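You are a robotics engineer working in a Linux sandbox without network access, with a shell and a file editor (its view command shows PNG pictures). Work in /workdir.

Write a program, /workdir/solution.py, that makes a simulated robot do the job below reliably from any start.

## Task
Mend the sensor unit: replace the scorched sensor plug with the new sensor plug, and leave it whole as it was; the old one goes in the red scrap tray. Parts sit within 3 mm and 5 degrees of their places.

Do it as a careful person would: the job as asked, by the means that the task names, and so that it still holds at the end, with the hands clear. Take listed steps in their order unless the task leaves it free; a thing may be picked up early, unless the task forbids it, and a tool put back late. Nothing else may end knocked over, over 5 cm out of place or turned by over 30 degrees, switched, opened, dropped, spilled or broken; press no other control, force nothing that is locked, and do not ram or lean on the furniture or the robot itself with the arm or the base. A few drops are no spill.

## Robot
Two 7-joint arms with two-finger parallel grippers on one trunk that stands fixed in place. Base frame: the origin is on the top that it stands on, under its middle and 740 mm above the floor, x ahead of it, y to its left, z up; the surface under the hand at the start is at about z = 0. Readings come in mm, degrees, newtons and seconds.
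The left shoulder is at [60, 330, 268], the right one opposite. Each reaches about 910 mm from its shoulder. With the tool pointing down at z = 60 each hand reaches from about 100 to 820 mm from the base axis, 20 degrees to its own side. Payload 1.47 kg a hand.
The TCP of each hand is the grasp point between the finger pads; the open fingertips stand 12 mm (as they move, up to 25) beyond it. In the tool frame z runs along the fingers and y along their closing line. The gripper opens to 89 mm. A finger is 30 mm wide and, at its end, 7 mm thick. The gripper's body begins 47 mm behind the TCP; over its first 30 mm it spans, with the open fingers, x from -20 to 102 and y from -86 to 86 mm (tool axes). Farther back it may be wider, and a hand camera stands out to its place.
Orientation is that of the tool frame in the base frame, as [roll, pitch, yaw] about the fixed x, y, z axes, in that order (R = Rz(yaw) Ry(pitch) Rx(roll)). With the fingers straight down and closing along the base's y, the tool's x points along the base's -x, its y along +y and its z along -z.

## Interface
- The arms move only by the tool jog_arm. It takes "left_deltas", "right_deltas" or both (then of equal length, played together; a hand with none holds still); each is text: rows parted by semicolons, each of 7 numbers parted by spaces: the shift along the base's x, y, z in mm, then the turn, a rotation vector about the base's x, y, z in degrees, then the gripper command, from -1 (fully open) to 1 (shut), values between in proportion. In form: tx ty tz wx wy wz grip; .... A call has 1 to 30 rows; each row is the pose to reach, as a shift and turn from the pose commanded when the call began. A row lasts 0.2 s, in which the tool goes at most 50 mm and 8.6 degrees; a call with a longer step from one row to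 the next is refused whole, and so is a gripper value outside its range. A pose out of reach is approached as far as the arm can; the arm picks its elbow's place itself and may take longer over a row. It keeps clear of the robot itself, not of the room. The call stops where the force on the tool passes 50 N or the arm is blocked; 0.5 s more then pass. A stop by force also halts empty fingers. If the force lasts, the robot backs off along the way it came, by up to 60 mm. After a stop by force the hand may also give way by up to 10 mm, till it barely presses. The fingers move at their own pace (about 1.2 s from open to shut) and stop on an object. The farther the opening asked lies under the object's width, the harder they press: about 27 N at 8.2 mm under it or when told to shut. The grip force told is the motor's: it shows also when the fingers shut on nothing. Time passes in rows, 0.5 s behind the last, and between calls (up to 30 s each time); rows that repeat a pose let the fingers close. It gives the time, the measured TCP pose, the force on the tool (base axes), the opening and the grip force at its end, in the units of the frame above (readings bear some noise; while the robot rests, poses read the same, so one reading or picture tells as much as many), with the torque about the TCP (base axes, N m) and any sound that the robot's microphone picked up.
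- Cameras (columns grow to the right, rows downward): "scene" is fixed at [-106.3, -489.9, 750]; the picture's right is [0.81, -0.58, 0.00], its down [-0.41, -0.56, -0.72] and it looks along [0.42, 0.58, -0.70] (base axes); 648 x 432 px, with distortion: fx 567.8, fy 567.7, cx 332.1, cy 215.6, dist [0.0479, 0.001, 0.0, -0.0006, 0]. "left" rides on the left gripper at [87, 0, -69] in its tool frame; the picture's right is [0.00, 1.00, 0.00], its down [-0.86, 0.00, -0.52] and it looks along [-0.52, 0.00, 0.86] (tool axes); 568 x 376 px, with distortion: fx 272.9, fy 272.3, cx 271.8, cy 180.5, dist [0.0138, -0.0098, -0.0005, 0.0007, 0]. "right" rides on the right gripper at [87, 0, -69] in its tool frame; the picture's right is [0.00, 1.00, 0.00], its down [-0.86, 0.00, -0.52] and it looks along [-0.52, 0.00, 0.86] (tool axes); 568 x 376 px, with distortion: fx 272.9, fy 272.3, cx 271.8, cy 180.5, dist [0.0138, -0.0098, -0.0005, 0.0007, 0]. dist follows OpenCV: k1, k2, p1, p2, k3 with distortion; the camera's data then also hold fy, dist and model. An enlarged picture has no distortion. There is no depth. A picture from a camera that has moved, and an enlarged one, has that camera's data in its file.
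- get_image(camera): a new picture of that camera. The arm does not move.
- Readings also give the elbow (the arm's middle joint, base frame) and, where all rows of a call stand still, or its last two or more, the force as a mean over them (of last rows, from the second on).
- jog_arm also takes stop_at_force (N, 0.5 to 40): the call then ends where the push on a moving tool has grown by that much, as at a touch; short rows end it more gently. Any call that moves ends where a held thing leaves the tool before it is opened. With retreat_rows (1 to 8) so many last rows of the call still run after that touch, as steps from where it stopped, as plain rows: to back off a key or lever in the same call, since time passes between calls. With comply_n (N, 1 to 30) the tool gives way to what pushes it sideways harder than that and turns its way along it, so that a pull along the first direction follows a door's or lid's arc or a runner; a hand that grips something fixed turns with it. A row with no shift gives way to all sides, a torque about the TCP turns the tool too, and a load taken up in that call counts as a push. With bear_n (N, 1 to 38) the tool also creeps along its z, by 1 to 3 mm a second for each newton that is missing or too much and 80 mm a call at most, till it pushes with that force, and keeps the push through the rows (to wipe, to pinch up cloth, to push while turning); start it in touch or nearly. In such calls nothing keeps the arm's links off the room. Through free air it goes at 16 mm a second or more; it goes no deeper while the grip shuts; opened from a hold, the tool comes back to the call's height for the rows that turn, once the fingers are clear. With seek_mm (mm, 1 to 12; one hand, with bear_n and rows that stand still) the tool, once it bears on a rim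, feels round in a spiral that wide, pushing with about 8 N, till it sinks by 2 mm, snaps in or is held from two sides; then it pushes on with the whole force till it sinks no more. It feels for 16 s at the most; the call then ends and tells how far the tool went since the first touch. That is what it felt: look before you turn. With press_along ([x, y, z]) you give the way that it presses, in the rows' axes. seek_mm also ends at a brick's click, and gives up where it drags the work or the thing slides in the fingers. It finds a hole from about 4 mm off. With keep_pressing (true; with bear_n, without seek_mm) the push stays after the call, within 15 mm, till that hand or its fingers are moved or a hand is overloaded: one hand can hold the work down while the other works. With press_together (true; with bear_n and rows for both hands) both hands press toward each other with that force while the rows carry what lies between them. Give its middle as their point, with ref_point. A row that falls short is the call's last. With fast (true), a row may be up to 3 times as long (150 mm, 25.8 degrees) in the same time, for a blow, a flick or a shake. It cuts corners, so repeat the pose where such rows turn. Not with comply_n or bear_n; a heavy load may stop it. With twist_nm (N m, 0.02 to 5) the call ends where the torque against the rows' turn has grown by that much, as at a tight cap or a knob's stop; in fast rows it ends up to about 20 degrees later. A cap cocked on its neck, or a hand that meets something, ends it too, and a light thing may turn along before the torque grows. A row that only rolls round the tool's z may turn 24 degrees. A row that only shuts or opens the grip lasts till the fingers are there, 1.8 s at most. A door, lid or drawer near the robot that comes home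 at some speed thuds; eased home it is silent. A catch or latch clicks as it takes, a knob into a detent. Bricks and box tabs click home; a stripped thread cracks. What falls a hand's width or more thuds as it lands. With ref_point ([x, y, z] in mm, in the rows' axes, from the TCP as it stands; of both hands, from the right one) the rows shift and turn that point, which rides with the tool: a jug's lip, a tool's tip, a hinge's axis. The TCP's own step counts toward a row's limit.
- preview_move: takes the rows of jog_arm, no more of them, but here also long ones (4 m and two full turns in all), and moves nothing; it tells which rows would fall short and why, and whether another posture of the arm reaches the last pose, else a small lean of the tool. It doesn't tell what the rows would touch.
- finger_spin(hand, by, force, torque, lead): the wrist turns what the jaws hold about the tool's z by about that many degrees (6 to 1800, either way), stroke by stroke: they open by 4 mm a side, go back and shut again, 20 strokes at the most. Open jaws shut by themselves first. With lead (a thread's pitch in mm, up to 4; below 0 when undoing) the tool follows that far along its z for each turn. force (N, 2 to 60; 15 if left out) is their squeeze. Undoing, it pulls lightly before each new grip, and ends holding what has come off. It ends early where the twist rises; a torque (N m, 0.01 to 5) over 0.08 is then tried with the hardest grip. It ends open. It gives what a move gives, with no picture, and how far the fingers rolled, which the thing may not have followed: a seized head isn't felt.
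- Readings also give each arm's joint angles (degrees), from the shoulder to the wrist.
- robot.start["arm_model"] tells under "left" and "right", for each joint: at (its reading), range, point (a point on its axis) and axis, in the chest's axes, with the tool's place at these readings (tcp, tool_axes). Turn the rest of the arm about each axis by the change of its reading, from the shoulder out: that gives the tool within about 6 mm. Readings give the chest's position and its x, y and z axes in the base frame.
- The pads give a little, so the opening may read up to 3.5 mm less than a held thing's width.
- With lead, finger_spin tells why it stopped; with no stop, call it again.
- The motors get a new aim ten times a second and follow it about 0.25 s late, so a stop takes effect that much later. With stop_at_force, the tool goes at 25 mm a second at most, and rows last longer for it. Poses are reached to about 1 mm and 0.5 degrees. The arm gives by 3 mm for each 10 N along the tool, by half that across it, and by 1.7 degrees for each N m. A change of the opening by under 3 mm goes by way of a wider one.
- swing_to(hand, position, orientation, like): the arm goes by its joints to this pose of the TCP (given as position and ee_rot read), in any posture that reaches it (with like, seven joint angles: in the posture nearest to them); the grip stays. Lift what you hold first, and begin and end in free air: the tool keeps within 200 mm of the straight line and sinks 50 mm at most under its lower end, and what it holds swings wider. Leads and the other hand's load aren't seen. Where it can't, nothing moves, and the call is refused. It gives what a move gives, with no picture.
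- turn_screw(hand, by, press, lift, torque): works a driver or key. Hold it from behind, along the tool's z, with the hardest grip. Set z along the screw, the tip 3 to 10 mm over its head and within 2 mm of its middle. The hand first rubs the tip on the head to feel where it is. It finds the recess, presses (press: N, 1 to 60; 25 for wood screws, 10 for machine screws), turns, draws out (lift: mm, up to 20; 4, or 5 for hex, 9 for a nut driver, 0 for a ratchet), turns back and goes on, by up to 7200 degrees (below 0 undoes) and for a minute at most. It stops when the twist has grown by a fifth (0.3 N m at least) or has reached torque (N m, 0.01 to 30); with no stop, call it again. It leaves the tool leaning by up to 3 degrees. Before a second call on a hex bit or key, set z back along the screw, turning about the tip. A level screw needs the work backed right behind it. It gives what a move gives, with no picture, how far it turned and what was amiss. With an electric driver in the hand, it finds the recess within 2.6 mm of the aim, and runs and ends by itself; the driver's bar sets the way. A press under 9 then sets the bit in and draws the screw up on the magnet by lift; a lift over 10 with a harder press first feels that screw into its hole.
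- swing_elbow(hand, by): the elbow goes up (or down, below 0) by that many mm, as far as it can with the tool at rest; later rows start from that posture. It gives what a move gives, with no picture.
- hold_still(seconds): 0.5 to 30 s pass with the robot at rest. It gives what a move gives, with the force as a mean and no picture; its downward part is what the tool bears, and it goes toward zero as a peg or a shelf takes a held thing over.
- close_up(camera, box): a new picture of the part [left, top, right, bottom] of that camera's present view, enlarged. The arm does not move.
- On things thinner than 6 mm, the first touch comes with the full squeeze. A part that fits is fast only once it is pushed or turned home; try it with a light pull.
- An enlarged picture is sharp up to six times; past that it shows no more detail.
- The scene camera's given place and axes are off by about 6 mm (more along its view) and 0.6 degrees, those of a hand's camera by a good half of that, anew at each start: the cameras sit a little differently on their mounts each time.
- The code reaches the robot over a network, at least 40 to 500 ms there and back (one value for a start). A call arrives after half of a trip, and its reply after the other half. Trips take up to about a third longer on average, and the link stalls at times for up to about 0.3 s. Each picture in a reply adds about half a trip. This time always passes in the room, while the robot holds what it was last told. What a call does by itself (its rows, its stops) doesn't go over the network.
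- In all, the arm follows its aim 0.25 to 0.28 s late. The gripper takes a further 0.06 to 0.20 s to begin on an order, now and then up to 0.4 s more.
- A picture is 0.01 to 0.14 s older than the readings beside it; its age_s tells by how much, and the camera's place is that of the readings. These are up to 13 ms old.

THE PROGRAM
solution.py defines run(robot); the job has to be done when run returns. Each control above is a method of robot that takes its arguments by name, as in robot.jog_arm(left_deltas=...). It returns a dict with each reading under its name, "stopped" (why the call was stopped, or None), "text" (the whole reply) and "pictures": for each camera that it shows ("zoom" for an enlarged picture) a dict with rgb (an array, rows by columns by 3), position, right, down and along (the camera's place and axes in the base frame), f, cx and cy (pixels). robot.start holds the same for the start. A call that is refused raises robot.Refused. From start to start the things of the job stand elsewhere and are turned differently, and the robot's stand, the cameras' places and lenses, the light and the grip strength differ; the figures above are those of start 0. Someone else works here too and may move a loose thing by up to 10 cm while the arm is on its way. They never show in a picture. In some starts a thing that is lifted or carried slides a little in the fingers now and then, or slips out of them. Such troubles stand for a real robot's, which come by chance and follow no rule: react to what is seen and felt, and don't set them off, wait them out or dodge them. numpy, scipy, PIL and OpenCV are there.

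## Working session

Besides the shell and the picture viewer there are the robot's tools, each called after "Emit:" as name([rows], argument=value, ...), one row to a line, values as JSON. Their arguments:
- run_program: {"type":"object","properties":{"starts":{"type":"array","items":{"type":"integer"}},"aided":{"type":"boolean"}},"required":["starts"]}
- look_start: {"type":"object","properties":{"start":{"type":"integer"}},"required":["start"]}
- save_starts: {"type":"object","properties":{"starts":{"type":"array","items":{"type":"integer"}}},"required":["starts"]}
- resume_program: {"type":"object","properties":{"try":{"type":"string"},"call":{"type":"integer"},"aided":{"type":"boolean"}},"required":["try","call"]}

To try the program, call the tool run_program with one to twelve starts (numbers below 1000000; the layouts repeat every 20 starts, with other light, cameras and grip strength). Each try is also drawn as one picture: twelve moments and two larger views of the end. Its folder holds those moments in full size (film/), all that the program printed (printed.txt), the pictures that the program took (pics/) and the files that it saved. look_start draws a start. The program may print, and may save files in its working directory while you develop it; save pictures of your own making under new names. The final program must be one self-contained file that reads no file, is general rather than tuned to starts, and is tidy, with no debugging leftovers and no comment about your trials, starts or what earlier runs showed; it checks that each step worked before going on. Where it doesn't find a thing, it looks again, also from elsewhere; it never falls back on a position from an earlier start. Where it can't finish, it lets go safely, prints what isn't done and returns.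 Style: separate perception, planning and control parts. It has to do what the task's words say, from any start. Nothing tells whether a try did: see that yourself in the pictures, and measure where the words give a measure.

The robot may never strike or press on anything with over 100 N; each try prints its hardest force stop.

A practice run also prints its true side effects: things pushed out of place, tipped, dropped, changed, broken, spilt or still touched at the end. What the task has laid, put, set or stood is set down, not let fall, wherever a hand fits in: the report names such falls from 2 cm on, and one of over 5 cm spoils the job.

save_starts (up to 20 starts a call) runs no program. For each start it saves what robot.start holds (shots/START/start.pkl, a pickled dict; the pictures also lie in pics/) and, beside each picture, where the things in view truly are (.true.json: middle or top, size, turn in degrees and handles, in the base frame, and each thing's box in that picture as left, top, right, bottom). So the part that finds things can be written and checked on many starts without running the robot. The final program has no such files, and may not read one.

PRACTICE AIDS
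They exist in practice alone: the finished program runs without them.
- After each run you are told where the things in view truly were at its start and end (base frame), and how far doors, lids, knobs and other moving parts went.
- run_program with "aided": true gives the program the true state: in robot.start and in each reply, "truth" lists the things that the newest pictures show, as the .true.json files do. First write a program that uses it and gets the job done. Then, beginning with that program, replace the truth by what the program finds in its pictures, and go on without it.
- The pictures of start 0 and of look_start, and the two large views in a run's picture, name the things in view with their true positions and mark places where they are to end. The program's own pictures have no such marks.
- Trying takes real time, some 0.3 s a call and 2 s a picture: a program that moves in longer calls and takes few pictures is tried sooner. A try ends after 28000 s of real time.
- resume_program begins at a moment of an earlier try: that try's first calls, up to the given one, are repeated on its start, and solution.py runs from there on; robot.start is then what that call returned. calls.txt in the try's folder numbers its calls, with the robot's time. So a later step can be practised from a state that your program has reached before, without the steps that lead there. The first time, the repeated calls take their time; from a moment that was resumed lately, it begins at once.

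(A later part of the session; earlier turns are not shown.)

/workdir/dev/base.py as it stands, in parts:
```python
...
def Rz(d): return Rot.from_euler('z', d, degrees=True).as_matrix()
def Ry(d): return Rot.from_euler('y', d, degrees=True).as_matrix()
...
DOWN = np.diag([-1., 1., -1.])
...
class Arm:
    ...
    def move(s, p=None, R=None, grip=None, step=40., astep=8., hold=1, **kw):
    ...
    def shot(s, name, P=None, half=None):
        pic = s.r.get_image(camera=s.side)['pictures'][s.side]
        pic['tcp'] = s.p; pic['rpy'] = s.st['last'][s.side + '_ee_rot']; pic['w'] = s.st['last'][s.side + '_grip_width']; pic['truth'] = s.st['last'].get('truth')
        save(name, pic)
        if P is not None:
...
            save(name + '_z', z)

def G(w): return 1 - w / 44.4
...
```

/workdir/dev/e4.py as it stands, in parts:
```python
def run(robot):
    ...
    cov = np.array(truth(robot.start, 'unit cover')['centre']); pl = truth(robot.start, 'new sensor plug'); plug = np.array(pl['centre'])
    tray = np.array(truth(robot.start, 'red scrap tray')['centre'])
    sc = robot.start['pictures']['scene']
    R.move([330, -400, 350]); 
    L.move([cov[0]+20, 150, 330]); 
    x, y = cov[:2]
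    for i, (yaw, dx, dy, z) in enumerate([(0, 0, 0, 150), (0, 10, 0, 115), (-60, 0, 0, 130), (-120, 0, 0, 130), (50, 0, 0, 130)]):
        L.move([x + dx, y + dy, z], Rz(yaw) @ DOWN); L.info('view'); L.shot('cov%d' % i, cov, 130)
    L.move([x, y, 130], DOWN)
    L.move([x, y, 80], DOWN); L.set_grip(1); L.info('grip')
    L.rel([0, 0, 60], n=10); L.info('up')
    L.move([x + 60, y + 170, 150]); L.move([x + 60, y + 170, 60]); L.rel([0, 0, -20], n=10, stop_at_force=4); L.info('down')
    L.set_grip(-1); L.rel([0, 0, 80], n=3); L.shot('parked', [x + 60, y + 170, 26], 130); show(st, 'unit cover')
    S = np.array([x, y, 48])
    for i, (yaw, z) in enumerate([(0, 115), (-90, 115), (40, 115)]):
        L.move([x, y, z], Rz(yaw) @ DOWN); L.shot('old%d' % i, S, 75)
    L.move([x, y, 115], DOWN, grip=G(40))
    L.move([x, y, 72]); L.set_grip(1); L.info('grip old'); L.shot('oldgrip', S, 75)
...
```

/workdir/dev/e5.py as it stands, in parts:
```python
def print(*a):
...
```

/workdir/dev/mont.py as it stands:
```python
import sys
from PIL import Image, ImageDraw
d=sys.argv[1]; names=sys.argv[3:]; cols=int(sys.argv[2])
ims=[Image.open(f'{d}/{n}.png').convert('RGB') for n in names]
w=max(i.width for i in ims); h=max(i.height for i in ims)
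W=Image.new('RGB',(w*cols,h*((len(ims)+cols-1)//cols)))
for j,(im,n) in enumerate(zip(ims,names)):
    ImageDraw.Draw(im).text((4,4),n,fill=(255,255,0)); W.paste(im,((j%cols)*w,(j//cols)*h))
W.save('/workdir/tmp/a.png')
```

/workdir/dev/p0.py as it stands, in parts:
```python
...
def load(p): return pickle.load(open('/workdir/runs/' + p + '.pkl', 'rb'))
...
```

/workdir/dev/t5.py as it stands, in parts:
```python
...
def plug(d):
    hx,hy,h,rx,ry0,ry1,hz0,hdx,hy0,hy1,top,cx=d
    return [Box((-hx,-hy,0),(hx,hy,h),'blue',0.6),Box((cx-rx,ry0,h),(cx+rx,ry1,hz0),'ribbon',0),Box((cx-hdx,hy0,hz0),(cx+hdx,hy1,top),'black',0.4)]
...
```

```bash
cd /workdir; python3 -c "
import pickle,collections
o=pickle.load(open('runs/009_start9/out.pkl','rb'))
c=collections.Counter(t for v in o.values() for t in v); ok=c.most_common(1)[0][0]; print(repr(ok))
for k,v in o.items(): print(k,''.join('.' if t==ok else 'X' for t in v))
"; python3 dev/mont.py runs/009_start9 2 surveyA surveyB
```

```text
'every row is in reach'
('left', (101, 17)) .X.....
('left', (70, 90)) ......X
('left', (70, -90)) ......X
('left', (120, -150)) ......X
('left', (160, 200)) XXXXXXX
('left', (200, 250)) XXXXXXX
('left', (217, 218)) ......X
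('left', (260, 300)) .......
('left', (420, -80)) .......
('left', (215, -340)) X.....X
('right', (101, 17)) X.X....
('right', (70, 90)) ......X
('right', (70, -90)) ......X
('right', (120, -150)) .....XX
('right', (160, 200)) ......X
('right', (200, 250)) .X....X
('right', (217, 218)) .......
('right', (260, 300)) ......X
('right', (420, -80)) .......
('right', (215, -340)) XXXXXXX
```

View /workdir/tmp/a.png

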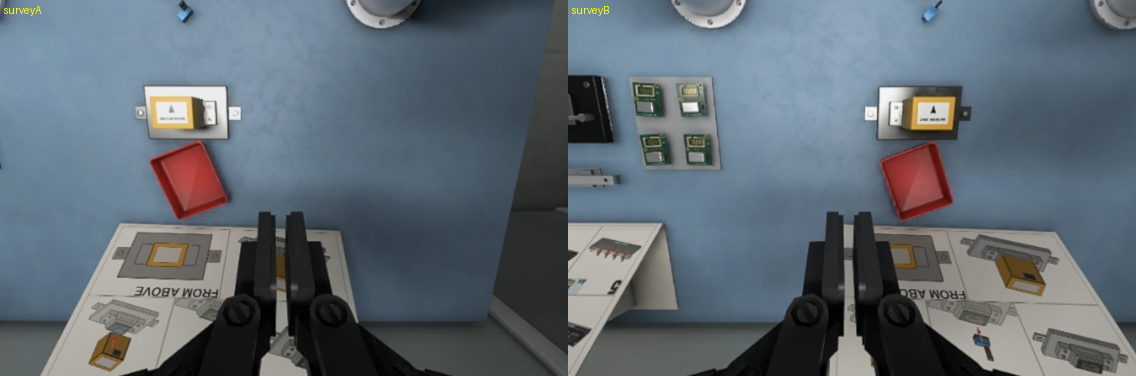

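```bash
cd /workdir && ls && ls dev src runs && cat src/10_geometry.py && cat dev/p0.py
```

```text
dev
pics
runs
shots
solution.py
src
start0
tmp
dev:
base.py
e1.py
e2.py
e3.py
e4.py
e5.py
e6.py
feat.py
mont.py
p0.py
t1.py
t2.py
t3.py
t4.py
t5.py

runs:
002_start1
003_start0
004_start8
005_start8
006_start8
007_start2
008_start0
008_start1
008_start11
008_start13
008_start16
008_start17
008_start3
008_start6
008_start7
008_start9
009_start9

src:
10_geometry.py
"""Replace the scorched plug of the sensor unit and close the unit again.

Lengths are in mm, angles in degrees, forces in N. Poses are 4 x 4 matrices in the base frame.
A part's frame has its origin in the middle of its foot, z up, and -x out of its front (the side
with the cover's window and the plug's key). Seated parts have the axes of the unit.
"""
import itertools
import math
from dataclasses import dataclass

import cv2
import numpy as np
from scipy import ndimage, optimize
from scipy.spatial.transform import Rotation


# ======================================================================================
# Geometry
# ======================================================================================

def shift(x=0.0, y=0.0, z=0.0):
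    pose = np.eye(4)
    pose[:3, 3] = x, y, z
    return pose


def turn(x=0.0, y=0.0, z=0.0):
    """The turn by the rotation vector (x, y, z)."""
    pose = np.eye(4)
    pose[:3, :3] = cv2.Rodrigues(np.radians([x, y, z]))[0]
    return pose


def nudge(step):
    """The small motion (x, y, z, turn about x, y, z)."""
    return shift(*step[:3]) @ turn(*step[3:])


def apply(pose, points):
    return np.asarray(points, float) @ pose[:3, :3].T + pose[:3, 3]


def invert(pose):
    return np.linalg.inv(pose)


def rotation_between(start, end):
    """The rotation vector, in base axes, that turns one pose's axes into the other's."""
    return Rotation.from_matrix(end[:3, :3] @ start[:3, :3].T).as_rotvec(degrees=True)


def angle_between(start, end):
    return float(np.linalg.norm(rotation_between(start, end)))


def distance_between(start, end):
    return float(np.linalg.norm(end[:3, 3] - start[:3, 3]))


def heading(pose):
    """The turn about the vertical of a part or a tool, read from its y axis."""
    return math.degrees(math.atan2(-pose[0, 1], pose[1, 1]))


def lean(pose):
    """The angle between a part's z axis and the vertical."""
    return math.degrees(math.acos(np.clip(pose[2, 2], -1.0, 1.0)))


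@dataclass(frozen=True)
class Box:
    """A box of one colour, with edges rounded by bevel."""
    low: tuple
    high: tuple
    colour: str = ""
    bevel: float = 0.0

    @property
    def corners(self):
        return np.array(list(itertools.product(*zip(self.low, self.high))), float)

    def distance(self, points):
        """How far each point lies outside the box."""
        outside = np.maximum(np.subtract(self.low, points), np.subtract(points, self.high))
        return np.linalg.norm(np.maximum(outside, 0.0), axis=-1)

    def hides(self, eye, points):
        """Whether the box stands between the eye and each point."""
        rays = points - eye
        rays = np.where(np.abs(rays) < 1e-9, 1e-9, rays)
        near, far = (self.low - eye) / rays, (self.high - eye) / rays
        enter, leave = np.minimum(near, far).max(axis=1), np.maximum(near, far).min(axis=1)
        return (enter < leave) & (enter < 1.0) & (leave > 0.0)
import sys, pickle
exec(open('/workdir/src/10_geometry.py').read())
# direction in log-RGB in which each colour stands out
CONTRAST = {"yellow": (1, 0, -1), "green": (-0.5, 1, -0.5), "blue": (-1, 0, 1), "brown": (1, 0, -1), "ribbon": (0.3, 0, -1), "black": (-.3, -.3, -.4), "red": (1, -1, 0), 'beige': (1,0,0)}

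NOMINAL = shift(86.75, 0, -69.6); NOMINAL[:3, :3] = Rotation.from_euler('ZYX', [90, 0, -31.15], degrees=True).as_matrix()
class View:
    def __init__(self, picture, mount=np.eye(4)):
        rgb = picture["rgb"]
        self.focal = np.array([picture["f"], picture.get("fy", picture["f"])])
        self.centre = np.array([picture["cx"], picture["cy"]])
        self.rgb = rgb.astype(np.float32)
        self.told = np.eye(4)
        self.told[:3, :3] = Rotation.from_matrix(np.column_stack([picture[k] for k in ("right", "down", "along")])).as_matrix()
        self.told[:3, 3] = picture["position"]
        if 'tcp' in picture:
            self.tool = shift(*picture['tcp']); self.tool[:3, :3] = Rotation.from_euler('xyz', picture['rpy'], degrees=True).as_matrix()
            self.told = self.tool @ NOMINAL
        self.pose = self.told @ mount
        self.pic = picture
    def project(self, points, pose=None):
        local = apply(invert(self.pose if pose is None else pose), points)
        return local[..., :2] / local[..., 2:] * self.focal + self.centre

def outline(boxes, eye, spacing=1.5):
    """Points on the boxes' outlines as the eye sees them: place, edge direction, outward direction, box number."""
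    found = []
    for number, box in enumerate(boxes):
        low, high = np.add(box.low, box.bevel), np.subtract(box.high, box.bevel)
        for axis, sa, sb in itertools.product(range(3), (-1, 1), (-1, 1)):
            a, b = (axis + 1) % 3, (axis + 2) % 3
            start = low.copy()
            start[a] = high[a] if sa > 0 else low[a]
            start[b] = high[b] if sb > 0 else low[b]
            sight = eye - start
            if (sight[a] * sa > 0) == (sight[b] * sb > 0):
                continue
            along = np.eye(3)[axis]
            out = np.cross(along, sight)
            out *= np.sign(out[a] * sa + out[b] * sb) / np.linalg.norm(out)
            length = high[axis] - low[axis]
            count = int(length * 0.85 / spacing)
            if count < 1: continue
            points = start + out * box.bevel + np.outer(((np.arange(count) + .5) / count * 0.85 + 0.075) * length, along)
            seen = np.ones(count, bool)
            for other in boxes:
                if other is not box:
                    for d in (-0.5, 0.5): seen &= ~other.hides(eye, points + out * d + 0.3*sight/np.linalg.norm(sight))
            found += [(*p, *along, *out, number) for p in points[seen]]
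    found = np.array(found)
    return found[:, :3], found[:, 3:6], found[:, 6:9], found[:, 9].astype(int)

def find_edges(view, boxes, pose, reach, spacing=1.5):
    eye = apply(invert(pose), view.pose[:3, 3])
    points, along, out, number = outline(boxes, eye, spacing)
    pixels = view.project(apply(pose, points))
    tangent = view.project(apply(pose, points + along * 0.1)) - pixels
    tangent /= np.linalg.norm(tangent, axis=1, keepdims=True)
    outward = view.project(apply(pose, points + out * 0.1)) - pixels
    normal = tangent[:, ::-1] * (1, -1)
    normal *= np.sign((normal * outward).sum(1, keepdims=True))
    steps = np.arange(-reach - 4, reach + 4.01, 0.5)
    grid = pixels[:, None, None] + steps[:, None, None] * normal[:, None, None] + np.arange(-3, 4)[:, None] * tangent[:, None, None]
    H, W = view.rgb.shape[:2]
    inside = (pixels > 4).all(1) & (pixels < (W - 5, H - 5)).all(1)
    grid = grid.astype(np.float32).reshape(len(points), -1, 2)
    prof = cv2.remap(view.rgb, grid, None, cv2.INTER_LINEAR, borderMode=cv2.BORDER_REPLICATE).reshape(len(points), len(steps), 7, 3).mean(2)
    weights = np.array([CONTRAST.get(boxes[n].colour, (0,0,0)) for n in number])
    feat = np.einsum('nsc,nc->ns', np.log(prof + 6), weights)
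    kernel = np.arange(-8, 9) * np.exp(-np.arange(-8, 9) ** 2 / 18.); kernel = -kernel / kernel[9:].sum()
    drop = ndimage.correlate1d(feat, kernel, axis=1)[:, 8:-8]
    best = (drop * np.exp(-0.5 * (steps[8:-8] / reach) ** 2)).argmax(1)
    rows = np.arange(len(points))
    strength = drop[rows, best]
    win = prof[rows[:, None], best[:, None] + 8 + np.arange(-6, 7)]
    a, b = win[:, :2].mean(1), win[:, -2:].mean(1)
    share = np.einsum('nsc,nc->ns', win - b[:, None], a - b) / (((a - b) ** 2).sum(1, keepdims=True) + 1e-6)
    offset = steps[best + 8] + (np.clip(share, 0, 1).sum(1) - 6.5) * 0.5
    good = inside & (strength > 0.1) & (best > 0) & (best < drop.shape[1] - 1)
    return dict(points=points[good], normal=normal[good], target=(pixels + offset[:, None] * normal)[good], share=good.sum() / max(inside.sum(), 1), number=number[good], out=out[good], along=along[good], strength=strength[good])

def misfit(view, e, pose, cam=None):
    return ((view.project(apply(pose, e['points']), cam) - e['target']) * e['normal']).sum(1)

def refine(view, boxes, pose, slack, reaches=(12, 6, 3, 3), spacing=1.5):
    slack = np.array(slack, float); free = slack > 0
    def posed(v):
        s = np.zeros(6); s[free] = v * slack[free]
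        return pose @ nudge(s)
    v = np.zeros(free.sum())
    for reach in reaches:
        e = find_edges(view, boxes, posed(v), reach, spacing)
        v = optimize.least_squares(lambda v: np.r_[misfit(view, e, posed(v)), v], v, loss='soft_l1' if reach > 4 else 'cauchy', f_scale=0.7).x
    return posed(v), e

def load(p): return pickle.load(open('/workdir/runs/' + p + '.pkl', 'rb'))
def tr(pic, name):
    for t in pic['truth']:
        if t['name'] == name and 'centre' in t: return t
def draw(view, boxes, pose, e=None, gain=1.0):
    im = np.clip(view.rgb * gain, 0, 255).astype(np.uint8)[..., ::-1].copy()
    pts = outline(boxes, apply(invert(pose), view.pose[:3, 3]), 0.7)[0]
    for p in view.project(apply(pose, pts)):
        if 0 <= p[0] < im.shape[1] - 1 and 0 <= p[1] < im.shape[0] - 1: im[int(round(p[1])), int(round(p[0]))] = (0, 0, 255)
    if e is not None:
        for p in e['target']:
            if 0 <= p[0] < im.shape[1] - 1 and 0 <= p[1] < im.shape[0] - 1: im[int(round(p[1])), int(round(p[0]))] = (0, 255, 0)
    return im
def sheet(ims, cols, name='a'):
    h = max(i.shape[0] for i in ims); w = max(i.shape[1] for i in ims)
    W = np.zeros((h * ((len(ims) + cols - 1) // cols), w * cols, 3), np.uint8)
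    for j, i in enumerate(ims): W[(j // cols) * h:(j // cols) * h + i.shape[0], (j % cols) * w:(j % cols) * w + i.shape[1]] = i
    cv2.imwrite('/workdir/tmp/%s.png' % name, W)

COVER = [Box((-23, -30, 0), (23, 30, 52), 'yellow', 0.6)]
def calib(run, cover=COVER, verbose=True):
    views = [View(load(f'{run}/cov{i}_z')) for i in range(4)]
    c = tr(views[0].pic, 'unit cover')['centre']; P0 = shift(c[0], c[1], 32)
    es = []
    for v in views:
        p, e = refine(v, cover, P0, (5, 5, 5, 0.5, 0.5, 2), (30, 15, 6, 3, 3)); es.append(e); v.fit = p
    def res(x):
        m = nudge(x[:6]); P = P0 @ nudge([x[6], x[7], 0, 0, 0, x[8]])
        return np.concatenate([misfit(v, e, P, v.told @ m) for v, e in zip(views, es)] + [x[:6] / (3, 3, 5, .4, .4, .4)])
    r = optimize.least_squares(res, np.zeros(9), loss='cauchy', f_scale=0.7)
    if verbose: print(run, np.round(r.x, 2), 'rms', np.round(np.median(np.abs(r.fun)) * 1.48, 2), [round(e['share'], 2) for e in es])
    return nudge(r.x[:6]), views, es, P0 @ nudge([r.x[6], r.x[7], 0, 0, 0, r.x[8]])
```

```bash
cd /workdir && cat dev/base.py && cat dev/e5.py && cat dev/mont.py && nproc && free -g
```

```text
import numpy as np, cv2, pickle, math
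from scipy.spatial.transform import Rotation as Rot

def rot_of(rpy): return Rot.from_euler('xyz', rpy, degrees=True).as_matrix()
def Rz(d): return Rot.from_euler('z', d, degrees=True).as_matrix()
def Ry(d): return Rot.from_euler('y', d, degrees=True).as_matrix()
def Rx(d): return Rot.from_euler('x', d, degrees=True).as_matrix()
DOWN = np.diag([-1., 1., -1.])
CAM = np.array([87., 0, -69.])

class Arm:
    def __init__(s, robot, side, st):
        s.r = robot; s.side = side; s.st = st; s.grip = -1.0
        s.cp = s.p; s.cR = s.R; s.var = 0.3
        if st['last'][side + '_grip_force'] > 10: s.grip = 1.0
        else: s.grip = max(-1, 1 - st['last'][side + '_grip_width'] / 44.4)
    @property
    def p(s): return np.array(s.st['last'][s.side + '_position'], float)
    @property
    def F(s): return np.array(s.st['last'][s.side + '_force'], float)
    @property
    def R(s): return rot_of(s.st['last'][s.side + '_ee_rot'])
    def info(s, tag=''):
        L = s.st['last']; k = s.side
        print(tag, 't', L['t'], L[k+'_position'], L[k+'_ee_rot'], 'F', L[k+'_force'], 'M', L[k+'_moment'], 'w', L[k+'_grip_width'], 'gf', L[k+'_grip_force'], [l[:230] for l in L['text'].split('\n') if not l.startswith(('left','right','chest','t:'))] or '')
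    def rows(s, rows, **kw):
        txt = '; '.join(' '.join('%.3f' % v for v in r) for r in rows)
        rep = s.st['last'] = s.r.jog_arm(**{s.side + '_deltas': txt}, **kw)
        s.cp = s.cp + rows[-1][:3]; s.cR = Rot.from_rotvec(rows[-1][3:6], degrees=True).as_matrix() @ s.cR
        off = np.linalg.norm(s.p - s.cp) > 5 or Rot.from_matrix(s.R @ s.cR.T).magnitude() > 0.025
        if off and not rep['stopped'] and not kw: print('OFF', np.round(s.p - s.cp, 1), rep['text'].split('chest axes')[1][70:])
        if rep['stopped'] or off or 'bear_n' in kw or 'comply_n' in kw:
            s.cp = s.p; s.cR = s.R; s.var = 0.5
        elif np.linalg.norm(s.F) < 2 and np.linalg.norm(rows[-1][:3]) > 2:
            g = s.var / (s.var + 0.5); s.cp = s.cp + g * (s.p - s.cp); s.var *= 1 - g
        return rep
    def move(s, p=None, R=None, grip=None, step=40., astep=8., hold=1, **kw):
        if grip is not None: s.grip = grip
        d = np.zeros(3) if p is None else np.array(p, float) - s.cp
        w = np.zeros(3) if R is None else Rot.from_matrix(R @ s.cR.T).as_rotvec(degrees=True)
        n = max(1, math.ceil(np.linalg.norm(d) / step), math.ceil(np.linalg.norm(w) / astep))
        n = min(n, 30 - hold)
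        rows = [[*(d * (i + 1) / n), *(w * (i + 1) / n), s.grip] for i in range(n)]
        rows += [rows[-1]] * hold
        return s.rows(rows, **kw)
    def rel(s, d, n=1, hold=0, **kw):
        d = np.array(d, float)
        rows = [[*(d * (i + 1) / n), 0, 0, 0, s.grip] for i in range(n)]
        rows += [rows[-1]] * hold
        return s.rows(rows, **kw)
    def set_grip(s, g, n=2):
        s.grip = g
        return s.rows([[0, 0, 0, 0, 0, 0, g]] * n)
    def shot(s, name, P=None, half=None):
        pic = s.r.get_image(camera=s.side)['pictures'][s.side]
        pic['tcp'] = s.p; pic['rpy'] = s.st['last'][s.side + '_ee_rot']; pic['w'] = s.st['last'][s.side + '_grip_width']; pic['truth'] = s.st['last'].get('truth')
        save(name, pic)
        if P is not None:
            z = zoom_at(s.r, s.side, pic, P, half)['pictures']['zoom']; z['tcp'] = s.p; z['rpy'] = pic['rpy']; z['w'] = pic['w']; z['truth'] = pic['truth']
            save(name + '_z', z)

def G(w): return 1 - w / 44.4
def show(st, *names):
    for n in names:
        t = truth(st['last'], n)
        print('    ', n, t and (t['centre'], t['yaw'], t['tilt'], t['foot_top_z']))
def save(name, pic):
    cv2.imwrite(name + '.png', pic['rgb'][:, :, ::-1])
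    pickle.dump(pic, open(name + '.pkl', 'wb'))
def truth(rep, name):
    for t in rep['truth'] if isinstance(rep['truth'], list) else rep['truth']['things']:
        if t['name'] == name and 'centre' in t: return t
def project(pic, P):
    d = np.array(P, float) - pic['position']
    z = d @ pic['along']
    return np.array([pic['cx'] + pic['f'] * (d @ pic['right']) / z, pic['cy'] + pic['f'] * (d @ pic['down']) / z])
def zoom_at(robot, cam, pic, P, half):
    u, v = project(pic, P)
    H, W = pic['rgb'].shape[:2]
    hv = half * H / W
    u = min(max(u, half), W - half); v = min(max(v, hv), H - hv)
    return robot.close_up(camera=cam, box=[int(u - half), int(v - hv), int(u + half), int(v + hv)])

def yaw_of(R): return math.degrees(math.atan2(-R[1, 0], -R[0, 0]))
def turn_to(A, p, yaw):
    cur = (yaw_of(A.cR) + 45) % 360 - 45
    while abs(yaw - cur) > 170:
        cur += 150 * np.sign(yaw - cur); A.move(None, Rz(cur) @ DOWN)
    A.move(p, Rz(yaw) @ DOWN)
def print(*a):
    with open('log.txt', 'a') as f: f.write(' '.join(map(str, a)) + '\n')
def run(robot):
    st = {'last': robot.start}
    L = Arm(robot, 'left', st); R = Arm(robot, 'right', st)
    T = lambda n: truth(st['last'], n)
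    def held(tag, n):
        t = T(n)
        if t is None: print(tag, 'no truth'); return
        rel = L.R.T @ (np.array(t['centre']) - L.p)
        print('%-10s t %.1f %s rel %s yaw %.0f tilt %s w %s F %s %s' % (tag, st['last']['t'], n[:8], np.round(rel), (t['yaw'] + 90 - yaw_of(L.R) + 180) % 360 - 180, t['tilt'], st['last']['left_grip_width'], L.F, [l[:150] for l in st['last']['text'].split('\n') if not l.startswith(('left','right','chest','t:'))] or ''))
    cov = np.array(T('unit cover')['centre']); x, y = cov[:2]
    R.move([*R.p[:2], 370]); R.move([250, -600, 380]); L.move([*L.p[:2], 370])
    L.move([300, 150, 360], Ry(12) @ DOWN); L.shot('surveyA')
    L.move([290, -100, 360], Ry(12) @ DOWN); L.shot('surveyB'); pickle.dump(st['last']['truth'], open('truth.pkl', 'wb'))
    for i, (yaw, dx, dy, z) in enumerate([(0, 30, 50, 200), (90, 0, 0, 135), (170, 0, 0, 135), (0, 0, 0, 130)]):
        L.move([x + dx, y + dy, z], Rz(yaw) @ DOWN); L.shot('cov%d' % i, cov, 110)
    L.move([x, y, 85]); show(st, 'unit cover', 'new sensor plug', 'red scrap tray'); L.set_grip(1); C = 'unit cover'; held('grip', C)
    L.rel([0, 0, 12], n=6); held('lift', C); L.rel([0, 0, 48], n=4); held('up', C)
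    plug = np.array(T('new sensor plug')['centre'])
    spots = [np.array([x + dx, y + dy]) for dx, dy in [(0, 150), (0, 250), (0, 330), (-60, 330)]]
    spot = next(s for s in spots if np.linalg.norm(s - plug[:2]) > 130)
    L.move([*spot, 145]); held('carried', C); L.move([*spot, 63]); held('low', C); L.rel([0, 0, -20], n=10, stop_at_force=4); held('down', C)
    L.set_grip(-1); L.rel([0, 0, 60], n=3); show(st, C); L.shot('parked', [*spot, 26], 110)
    L.move([x, y, 133], grip=G(40)); O = 'scorched sensor plug'; L.shot('old', [x, y, 48], 75)
    L.move([x, y, 72]); L.set_grip(1); held('grip', O); L.rel([0, 0, 10], n=5); held('lift', O); L.rel([0, 0, 20], n=2); held('up', O); L.shot('oldheld', L.p - [0, 0, 15], 75)
    tray = np.array(T('red scrap tray')['centre']); print('tray', tray)
    L.move([tray[0], tray[1], 102]); held('carried', O); print('tray', T('red scrap tray')['centre'])
    tray = np.array(T('red scrap tray')['centre']); L.move([tray[0], tray[1], 102])
    L.move([tray[0], tray[1], 45]); held('low', O); L.rel([0, 0, -20], n=10, stop_at_force=3); held('down', O)
    L.set_grip(G(40)); L.rel([0, 0, 90], n=3); show(st, O); L.shot('tray')
    N = 'new sensor plug'
    for _ in range(3):
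        pl = T(N); plug = np.array(pl['centre']); print('plug', plug, pl['yaw'], pl['tilt'])
        ys = [(pl['yaw'] + 90 + k + 40) % 360 - 40 for k in (0, 180)]
        away = np.array([1., 0]) if plug[0] < 190 else np.array([-1., 0])
        k = int(np.argmax([-np.array([math.cos(math.radians(a)), math.sin(math.radians(a))]) @ away for a in ys]))
        L.move([plug[0], plug[1], 125]); turn_to(L, None, ys[k]); L.move([plug[0], plug[1], 70])
        if np.linalg.norm(np.array(T(N)['centre']) - plug) < 2: break
        L.rel([0, 0, 55], n=2)
    L.shot('new', plug, 75)
    L.move([plug[0], plug[1], 32]); L.set_grip(1); held('grip', N); L.shot('newgrip', plug - [0, 0, 4], 75)
    L.rel([0, 0, 15], n=3); held('lift', N); L.rel([0, 0, 45], n=3); held('up', N)
    turn_to(L, None, 180 * k); held('turned', N); L.move([x, y, 92]); held('carried', N); L.shot('above', L.p - [0, 0, 20], 75)
    d = np.array(T(N)['centre']) - L.p
    L.move([x - 1 - d[0], y - d[1], 47 + 19 - d[2]]); held('hover', N); show(st, N)
    L.rel([0, 0, -10], n=10, stop_at_force=6); held('push', N); show(st, N)
    L.rel([0, 0, 0], n=3, bear_n=15, seek_mm=3); held('seek', N); show(st, N)
    L.set_grip(G(40)); L.rel([0, 0, 60], n=3); show(st, N); L.shot('seated', [x, y, 48], 75)
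    turn_to(L, None, 0); L.set_grip(-1)
    for _ in range(3):
        c = T(C); cp = np.array(c['centre']); print('cover', cp, c['yaw'], c['tilt'])
        L.move([cp[0], cp[1], 133]); turn_to(L, None, (c['yaw'] + 90 + 60) % 360 - 60); L.move([cp[0], cp[1], 90])
        if np.linalg.norm(np.array(T(C)['centre']) - cp) < 2: break
    L.move([cp[0], cp[1], 53]); L.set_grip(1); held('grip', C); L.rel([0, 0, 15], n=3); held('lift', C); L.rel([0, 0, 75], n=3); held('up', C)
    turn_to(L, [x, y, 143], 0); held('carried', C); L.shot('covheld', L.p - [0, 0, 25], 130)
    d = np.array(T(C)['centre']) - L.p
    L.move([x - d[0], y - d[1], 58 + 12 - d[2]], step=15); held('hover', C); show(st, C)
    L.rel([0, 0, -16], n=16, stop_at_force=6); held('push', C); show(st, C)
    L.rel([0, 0, 0], n=3, bear_n=15, seek_mm=3); held('seek', C); show(st, C)
    L.set_grip(-1); L.rel([0, 0, 90], n=3); show(st, C)
import sys
from PIL import Image, ImageDraw
d=sys.argv[1]; names=sys.argv[3:]; cols=int(sys.argv[2])
ims=[Image.open(f'{d}/{n}.png').convert('RGB') for n in names]
w=max(i.width for i in ims); h=max(i.height for i in ims)
W=Image.new('RGB',(w*cols,h*((len(ims)+cols-1)//cols)))
for j,(im,n) in enumerate(zip(ims,names)):
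    ImageDraw.Draw(im).text((4,4),n,fill=(255,255,0)); W.paste(im,((j%cols)*w,(j//cols)*h))
W.save('/workdir/tmp/a.png')
2
               total        used        free      shared  buff/cache   available
Mem:               3           0           3           0           0           3
Swap:              0           0           0
```

View /workdir/start0/pics/000_scene.png

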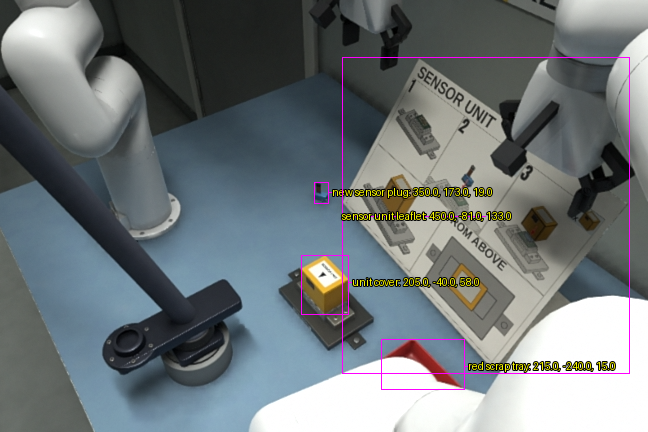

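```bash
cd /workdir && python dev/mont.py runs/008_start0 3 surveyA surveyB cov0_z parked_z old_z tray new_z above_z covheld_z && ls runs/008_start0 | head -80; cat runs/008_start0/log.txt | head -60
```

```text
above.pkl
above.png
above_z.pkl
above_z.png
calls.txt
cov0.pkl
cov0.png
cov0_z.pkl
cov0_z.png
cov1.pkl
cov1.png
cov1_z.pkl
cov1_z.png
cov2.pkl
cov2.png
cov2_z.pkl
cov2_z.png
cov3.pkl
cov3.png
cov3_z.pkl
cov3_z.png
covheld.pkl
covheld.png
covheld_z.pkl
covheld_z.png
film
film.png
log.txt
new.pkl
new.png
new_z.pkl
new_z.png
newgrip.pkl
newgrip.png
newgrip_z.pkl
newgrip_z.png
old.pkl
old.png
old_z.pkl
old_z.png
oldheld.pkl
oldheld.png
oldheld_z.pkl
oldheld_z.png
parked.pkl
parked.png
parked_z.pkl
parked_z.png
pics
printed.txt
seated.pkl
seated.png
seated_z.pkl
seated_z.png
solution.py
surveyA.pkl
surveyA.png
surveyB.pkl
surveyB.png
tray.pkl
tray.png
truth.pkl
     unit cover ([205.0, -40.0, 58.0], -90.0, 0, [32.0, 84.0])
     new sensor plug ([350.0, 173.0, 19.0], -55.0, 0, [0.0, 38.0])
     red scrap tray ([215.0, -240.0, 15.0], -90.0, 0, [0.0, 30.0])
grip       t 26.6 unit cov rel [ 0.  0. 27.] yaw -0 tilt 0 w 59.9 F [1.3 0.8 0.2] ['heard: pop']
lift       t 28.4 unit cov rel [-0. -0. 27.] yaw -0 tilt 0 w 59.9 F [-0.1  0.  -0.2] 
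up         t 29.8 unit cov rel [ 1. -0. 27.] yaw -0 tilt 0 w 59.9 F [0.5 0.2 0.4] 
carried    t 31.3 unit cov rel [ 0. -0. 27.] yaw -0 tilt 0 w 59.9 F [-0.7 -0.7  0. ] 
low        t 32.7 unit cov rel [ 1.  0. 27.] yaw -0 tilt 0 w 59.9 F [ 0.4  0.  -0.4] 
down       t 34.6 unit cov rel [-0.  0. 27.] yaw -0 tilt 0 w 59.9 F [-0.5 -0.2  0.5] ["stopped in row 7 (left hand): the force on the tool changed by as much as was asked; the commanded pose now lies on the row's line, as far along as th"]
     unit cover ([205.0, 110.0, 26.0], -90.0, 0, [0.0, 52.0])
grip       t 41.9 scorched rel [ 3. -0. 14.] yaw -0 tilt 0 w 23.6 F [ 0.1 -1.3  1.3] 
lift       t 43.5 scorched rel [ 3.  1. 14.] yaw -0 tilt 0 w 23.6 F [0.1 0.  0. ] ['heard: pop']
up         t 44.5 scorched rel [ 3.  0. 14.] yaw -0 tilt 0 w 23.6 F [ 0.4 -0.1  0.1] 
tray [ 215. -240.   15.]
carried    t 46.7 scorched rel [ 3. -0. 15.] yaw 0 tilt 0 w 23.6 F [0.  0.2 0. ] 
tray [215.0, -240.0, 15.0]
low        t 48.8 scorched rel [ 3. -1. 15.] yaw 0 tilt 0 w 23.6 F [-0.8  0.3  0.1] 
down       t 50.6 scorched rel [ 3.  0. 15.] yaw 0 tilt 0 w 23.6 F [ 0.2 -0.8  0.6] ["stopped in row 6 (left hand): the force on the tool changed by as much as was asked; the commanded pose now lies on the row's line, as far along as th"]
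     scorched sensor plug ([212.0, -241.0, 23.0], -90.0, 0, [4.0, 42.0])
plug [350. 173.  19.] -55.0 0
grip       t 63.4 new sens rel [ 0.  1. 14.] yaw -0 tilt 1 w 24.0 F [ 0.3  0.7 -0.7] 
lift       t 64.8 new sens rel [ 0. -0. 14.] yaw -0 tilt 1 w 24.0 F [-0.2 -0.4 -0.6] 
up         t 66.0 new sens rel [ 0. -0. 13.] yaw -0 tilt 1 w 24.0 F [ 0.  -0.1  0. ] 
turned     t 67.7 new sens rel [ 1. -0. 13.] yaw -0 tilt 1 w 24.0 F [0.8 0.2 0. ] 
carried    t 70.0 new sens rel [-0. -0. 13.] yaw -0 tilt 1 w 24.0 F [ 0.5  0.5 -0.5] 
hover      t 71.2 new sens rel [ 1.  0. 13.] yaw -0 tilt 1 w 24.0 F [0.6 0.5 0.6] 
     new sensor plug ([203.0, -39.0, 66.0], -90.0, 1, [47.0, 85.0])
push       t 73.9 new sens rel [ 0. -0. 13.] yaw 0 tilt 0 w 24.0 F [-0.5 -0.8 -0.4] ['heard: snap', "stopped in row 10 (left hand): the force on the tool changed by as much as was asked; the commanded pose now lies on the row's line, as far along as t"]
     new sensor plug ([204.0, -40.0, 59.0], -90.0, 0, [40.0, 78.0])
seek       t 81.3 new sens rel [-0. -0. 12.] yaw 0 tilt 0 w 24.0 F [0.2 0.2 0.5] ['the left tool went since the first touch: [-0.7, 0.3, -0.7]', 'stopped in row 3 (left hand): it sank and bears again, or is held from two sides; the commanded pose is now the measured one']
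     new sensor plug ([204.0, -40.0, 59.0], -90.0, 0, [40.0, 78.0])
     new sensor plug ([204.0, -40.0, 59.0], -90.0, 0, [40.0, 78.0])
cover [205. 110.  26.] -90.0 0
grip       t 93.4 unit cov rel [-1. -0. 28.] yaw 0 tilt 0 w 59.7 F [ 0.   0.5 -0.5] 
lift       t 94.5 unit cov rel [-1. -0. 27.] yaw 0 tilt 0 w 59.7 F [-0.3  0.  -1. ] 
up         t 95.8 unit cov rel [-1. -0. 27.] yaw 0 tilt 0 w 59.7 F [-0.4  0.1  0.7] 
carried    t 97.3 unit cov rel [-1. -0. 28.] yaw 0 tilt 0 w 59.7 F [ 0.8 -0.7  0. ] 
hover      t 99.1 unit cov rel [-1. -1. 28.] yaw 0 tilt 0 w 59.7 F [-1.2 -0.2  0.7] 
     unit cover ([205.0, -40.0, 70.0], -90.0, 0, [44.0, 96.0])
push       t 102.7 unit cov rel [-1. -0. 28.] yaw 0 tilt 0 w 59.7 F [ 0.9 -1.8 -2.4] ['heard: snap', "stopped in row 15 (left hand): the force on the tool changed by as much as was asked; the commanded pose now lies on the row's line, as far along as t"]
     unit cover ([205.0, -40.0, 58.0], -90.0, 0, [32.0, 84.0])
seek       t 112.9 unit cov rel [-0.  0. 27.] yaw 0 tilt 0 w 59.7 F [ 0.8 -0.4 -0.1] ['the left tool went since the first touch: [0.1, 0.1, -0.7]', 'stopped in row 3 (left hand): it sank and bears again, or is held from two sides; the commanded pose is now the measured one']
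     unit cover ([205.0, -40.0, 58.0], -90.0, 0, [32.0, 84.0])
     unit cover ([205.0, -40.0, 58.0], -90.0, 0, [32.0, 84.0])
```

View /workdir/tmp/a.png

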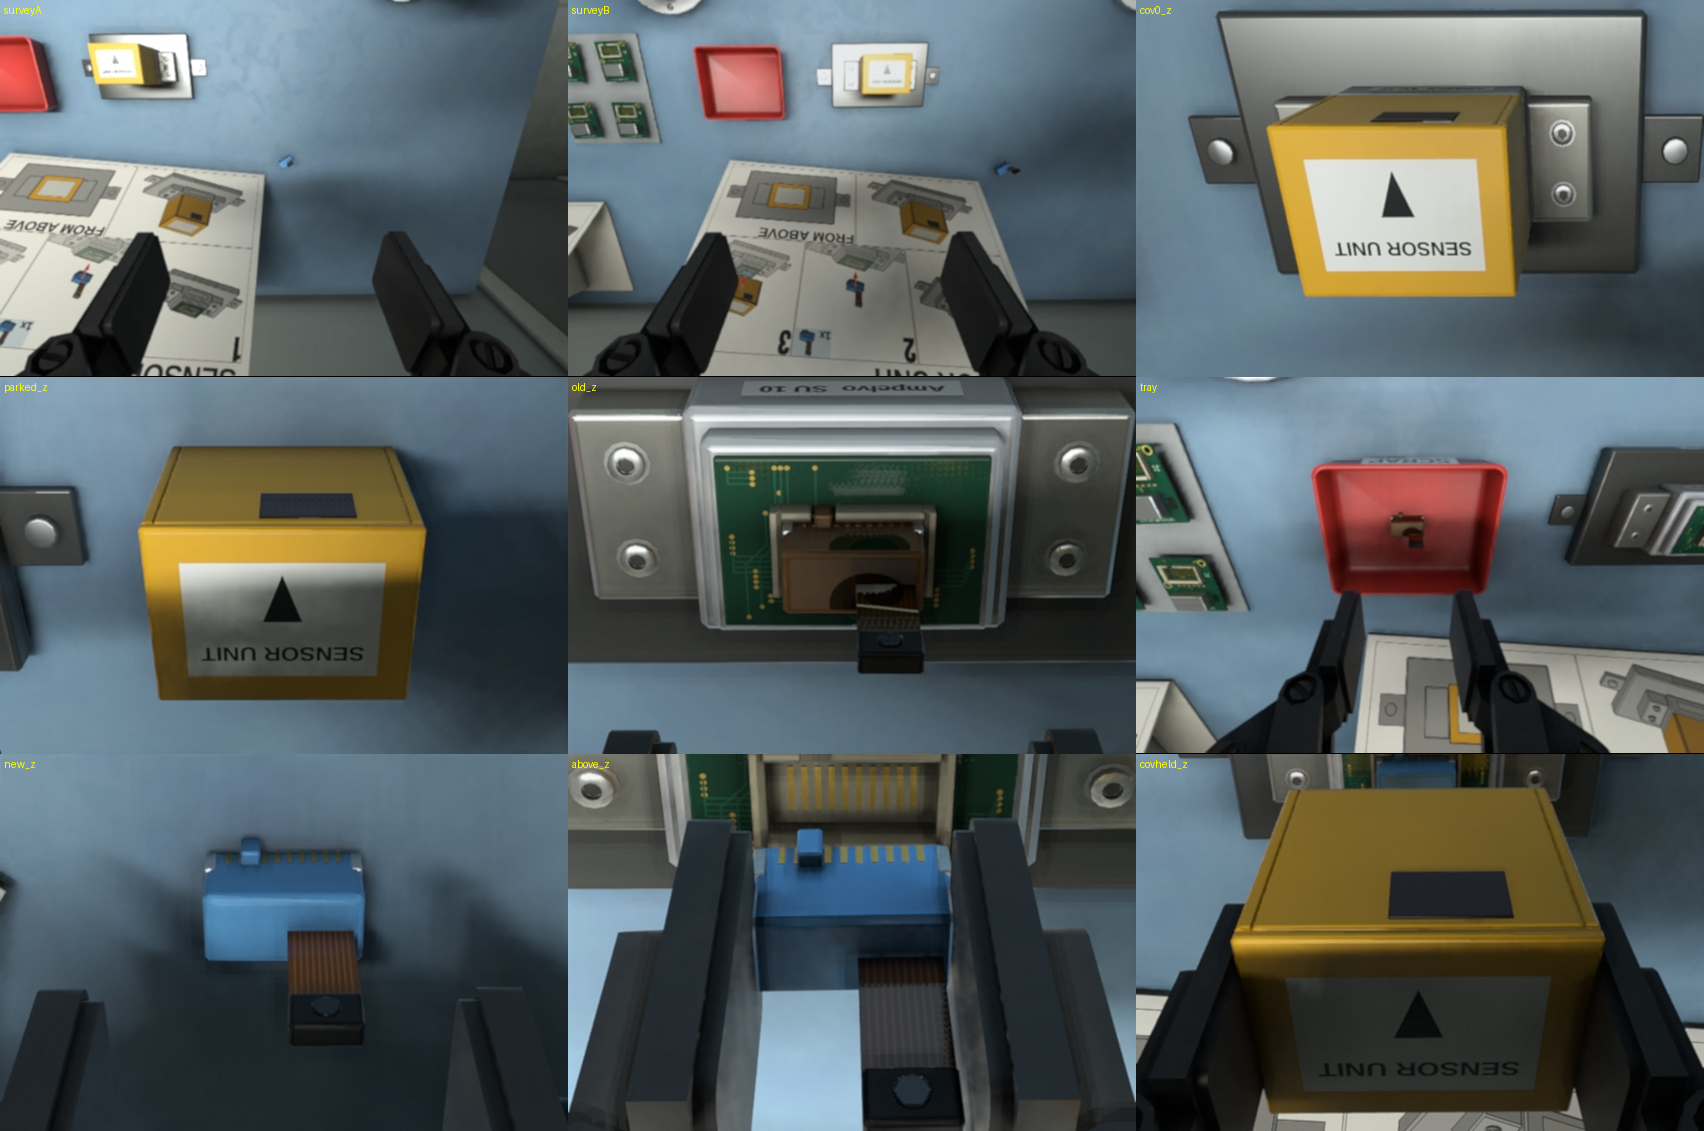

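```bash
cd /workdir && python - <<'E'
s=open('dev/e5.py').read()
# fewer pictures, reachable parking, log of every loose thing's jumps
s=s.replace("""    L.move([300, 150, 360], Ry(12) @ DOWN); L.shot('surveyA')
    L.move([290, -100, 360], Ry(12) @ DOWN); L.shot('surveyB'); pickle.dump(st['last']['truth'], open('truth.pkl', 'wb'))
""","""    L.move([320, 170, 400], Ry(23) @ DOWN, grip=G(4), hold=4); L.shot('surveyA')
    L.move([320, -120, 400], Ry(23) @ DOWN, hold=4); L.shot('surveyB'); pickle.dump(st['last']['truth'], open('truth.pkl', 'wb')); L.grip = -1
""")
s=s.replace("""    for i, (yaw, dx, dy, z) in enumerate([(0, 30, 50, 200), (90, 0, 0, 135), (170, 0, 0, 135), (0, 0, 0, 130)]):
        L.move([x + dx, y + dy, z], Rz(yaw) @ DOWN); L.shot('cov%d' % i, cov, 110)
""","""    L.move([x, y, 130], DOWN)
""")
s=s.replace("[(0, 150), (0, 250), (0, 330), (-60, 330)]]","[(0, 150), (30, 250), (40, 330)]]")
s=s.replace("L.shot('parked', [*spot, 26], 110)","pass").replace("L.shot('old', [x, y, 48], 75)","pass").replace("L.shot('oldheld', L.p - [0, 0, 15], 75)","pass").replace("L.shot('covheld', L.p - [0, 0, 25], 130)","pass").replace("L.shot('newgrip', plug - [0, 0, 4], 75)","pass").replace("L.shot('seated', [x, y, 48], 75)","pass")
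s=s.replace("L.move([plug[0], plug[1], 125]); turn_to","L.move([plug[0], plug[1], 125], hold=3); L.shot('newfar', plug, 60); turn_to")
s=s.replace("""def run(robot):
    st = {'last': robot.start}
""","""class Watch(dict):
    seen = {}
    def __setitem__(s, k, rep):
        dict.__setitem__(s, k, rep)
        for t in rep['truth'] if isinstance(rep['truth'], list) else rep['truth']['things']:
            if 'centre' not in t: continue
            c = np.array(t['centre']); old = s.seen.get(t['name'])
            far = np.linalg.norm(c - rep['left_position']) > 45
            if old is not None and far and old[1] and np.linalg.norm(c - old[0]) > 3: print('MOVED', t['name'], old[0], c, t['yaw'], t['tilt'], 't', rep['t'], 'hand', rep['left_position'])
            s.seen[t['name']] = (c, far)
def run(robot):
    st = Watch(); st['last'] = robot.start
""")
open('dev/e7.py','w').write(s)
E
cat dev/base.py dev/e7.py > solution.py
```

```text
(no output)
```

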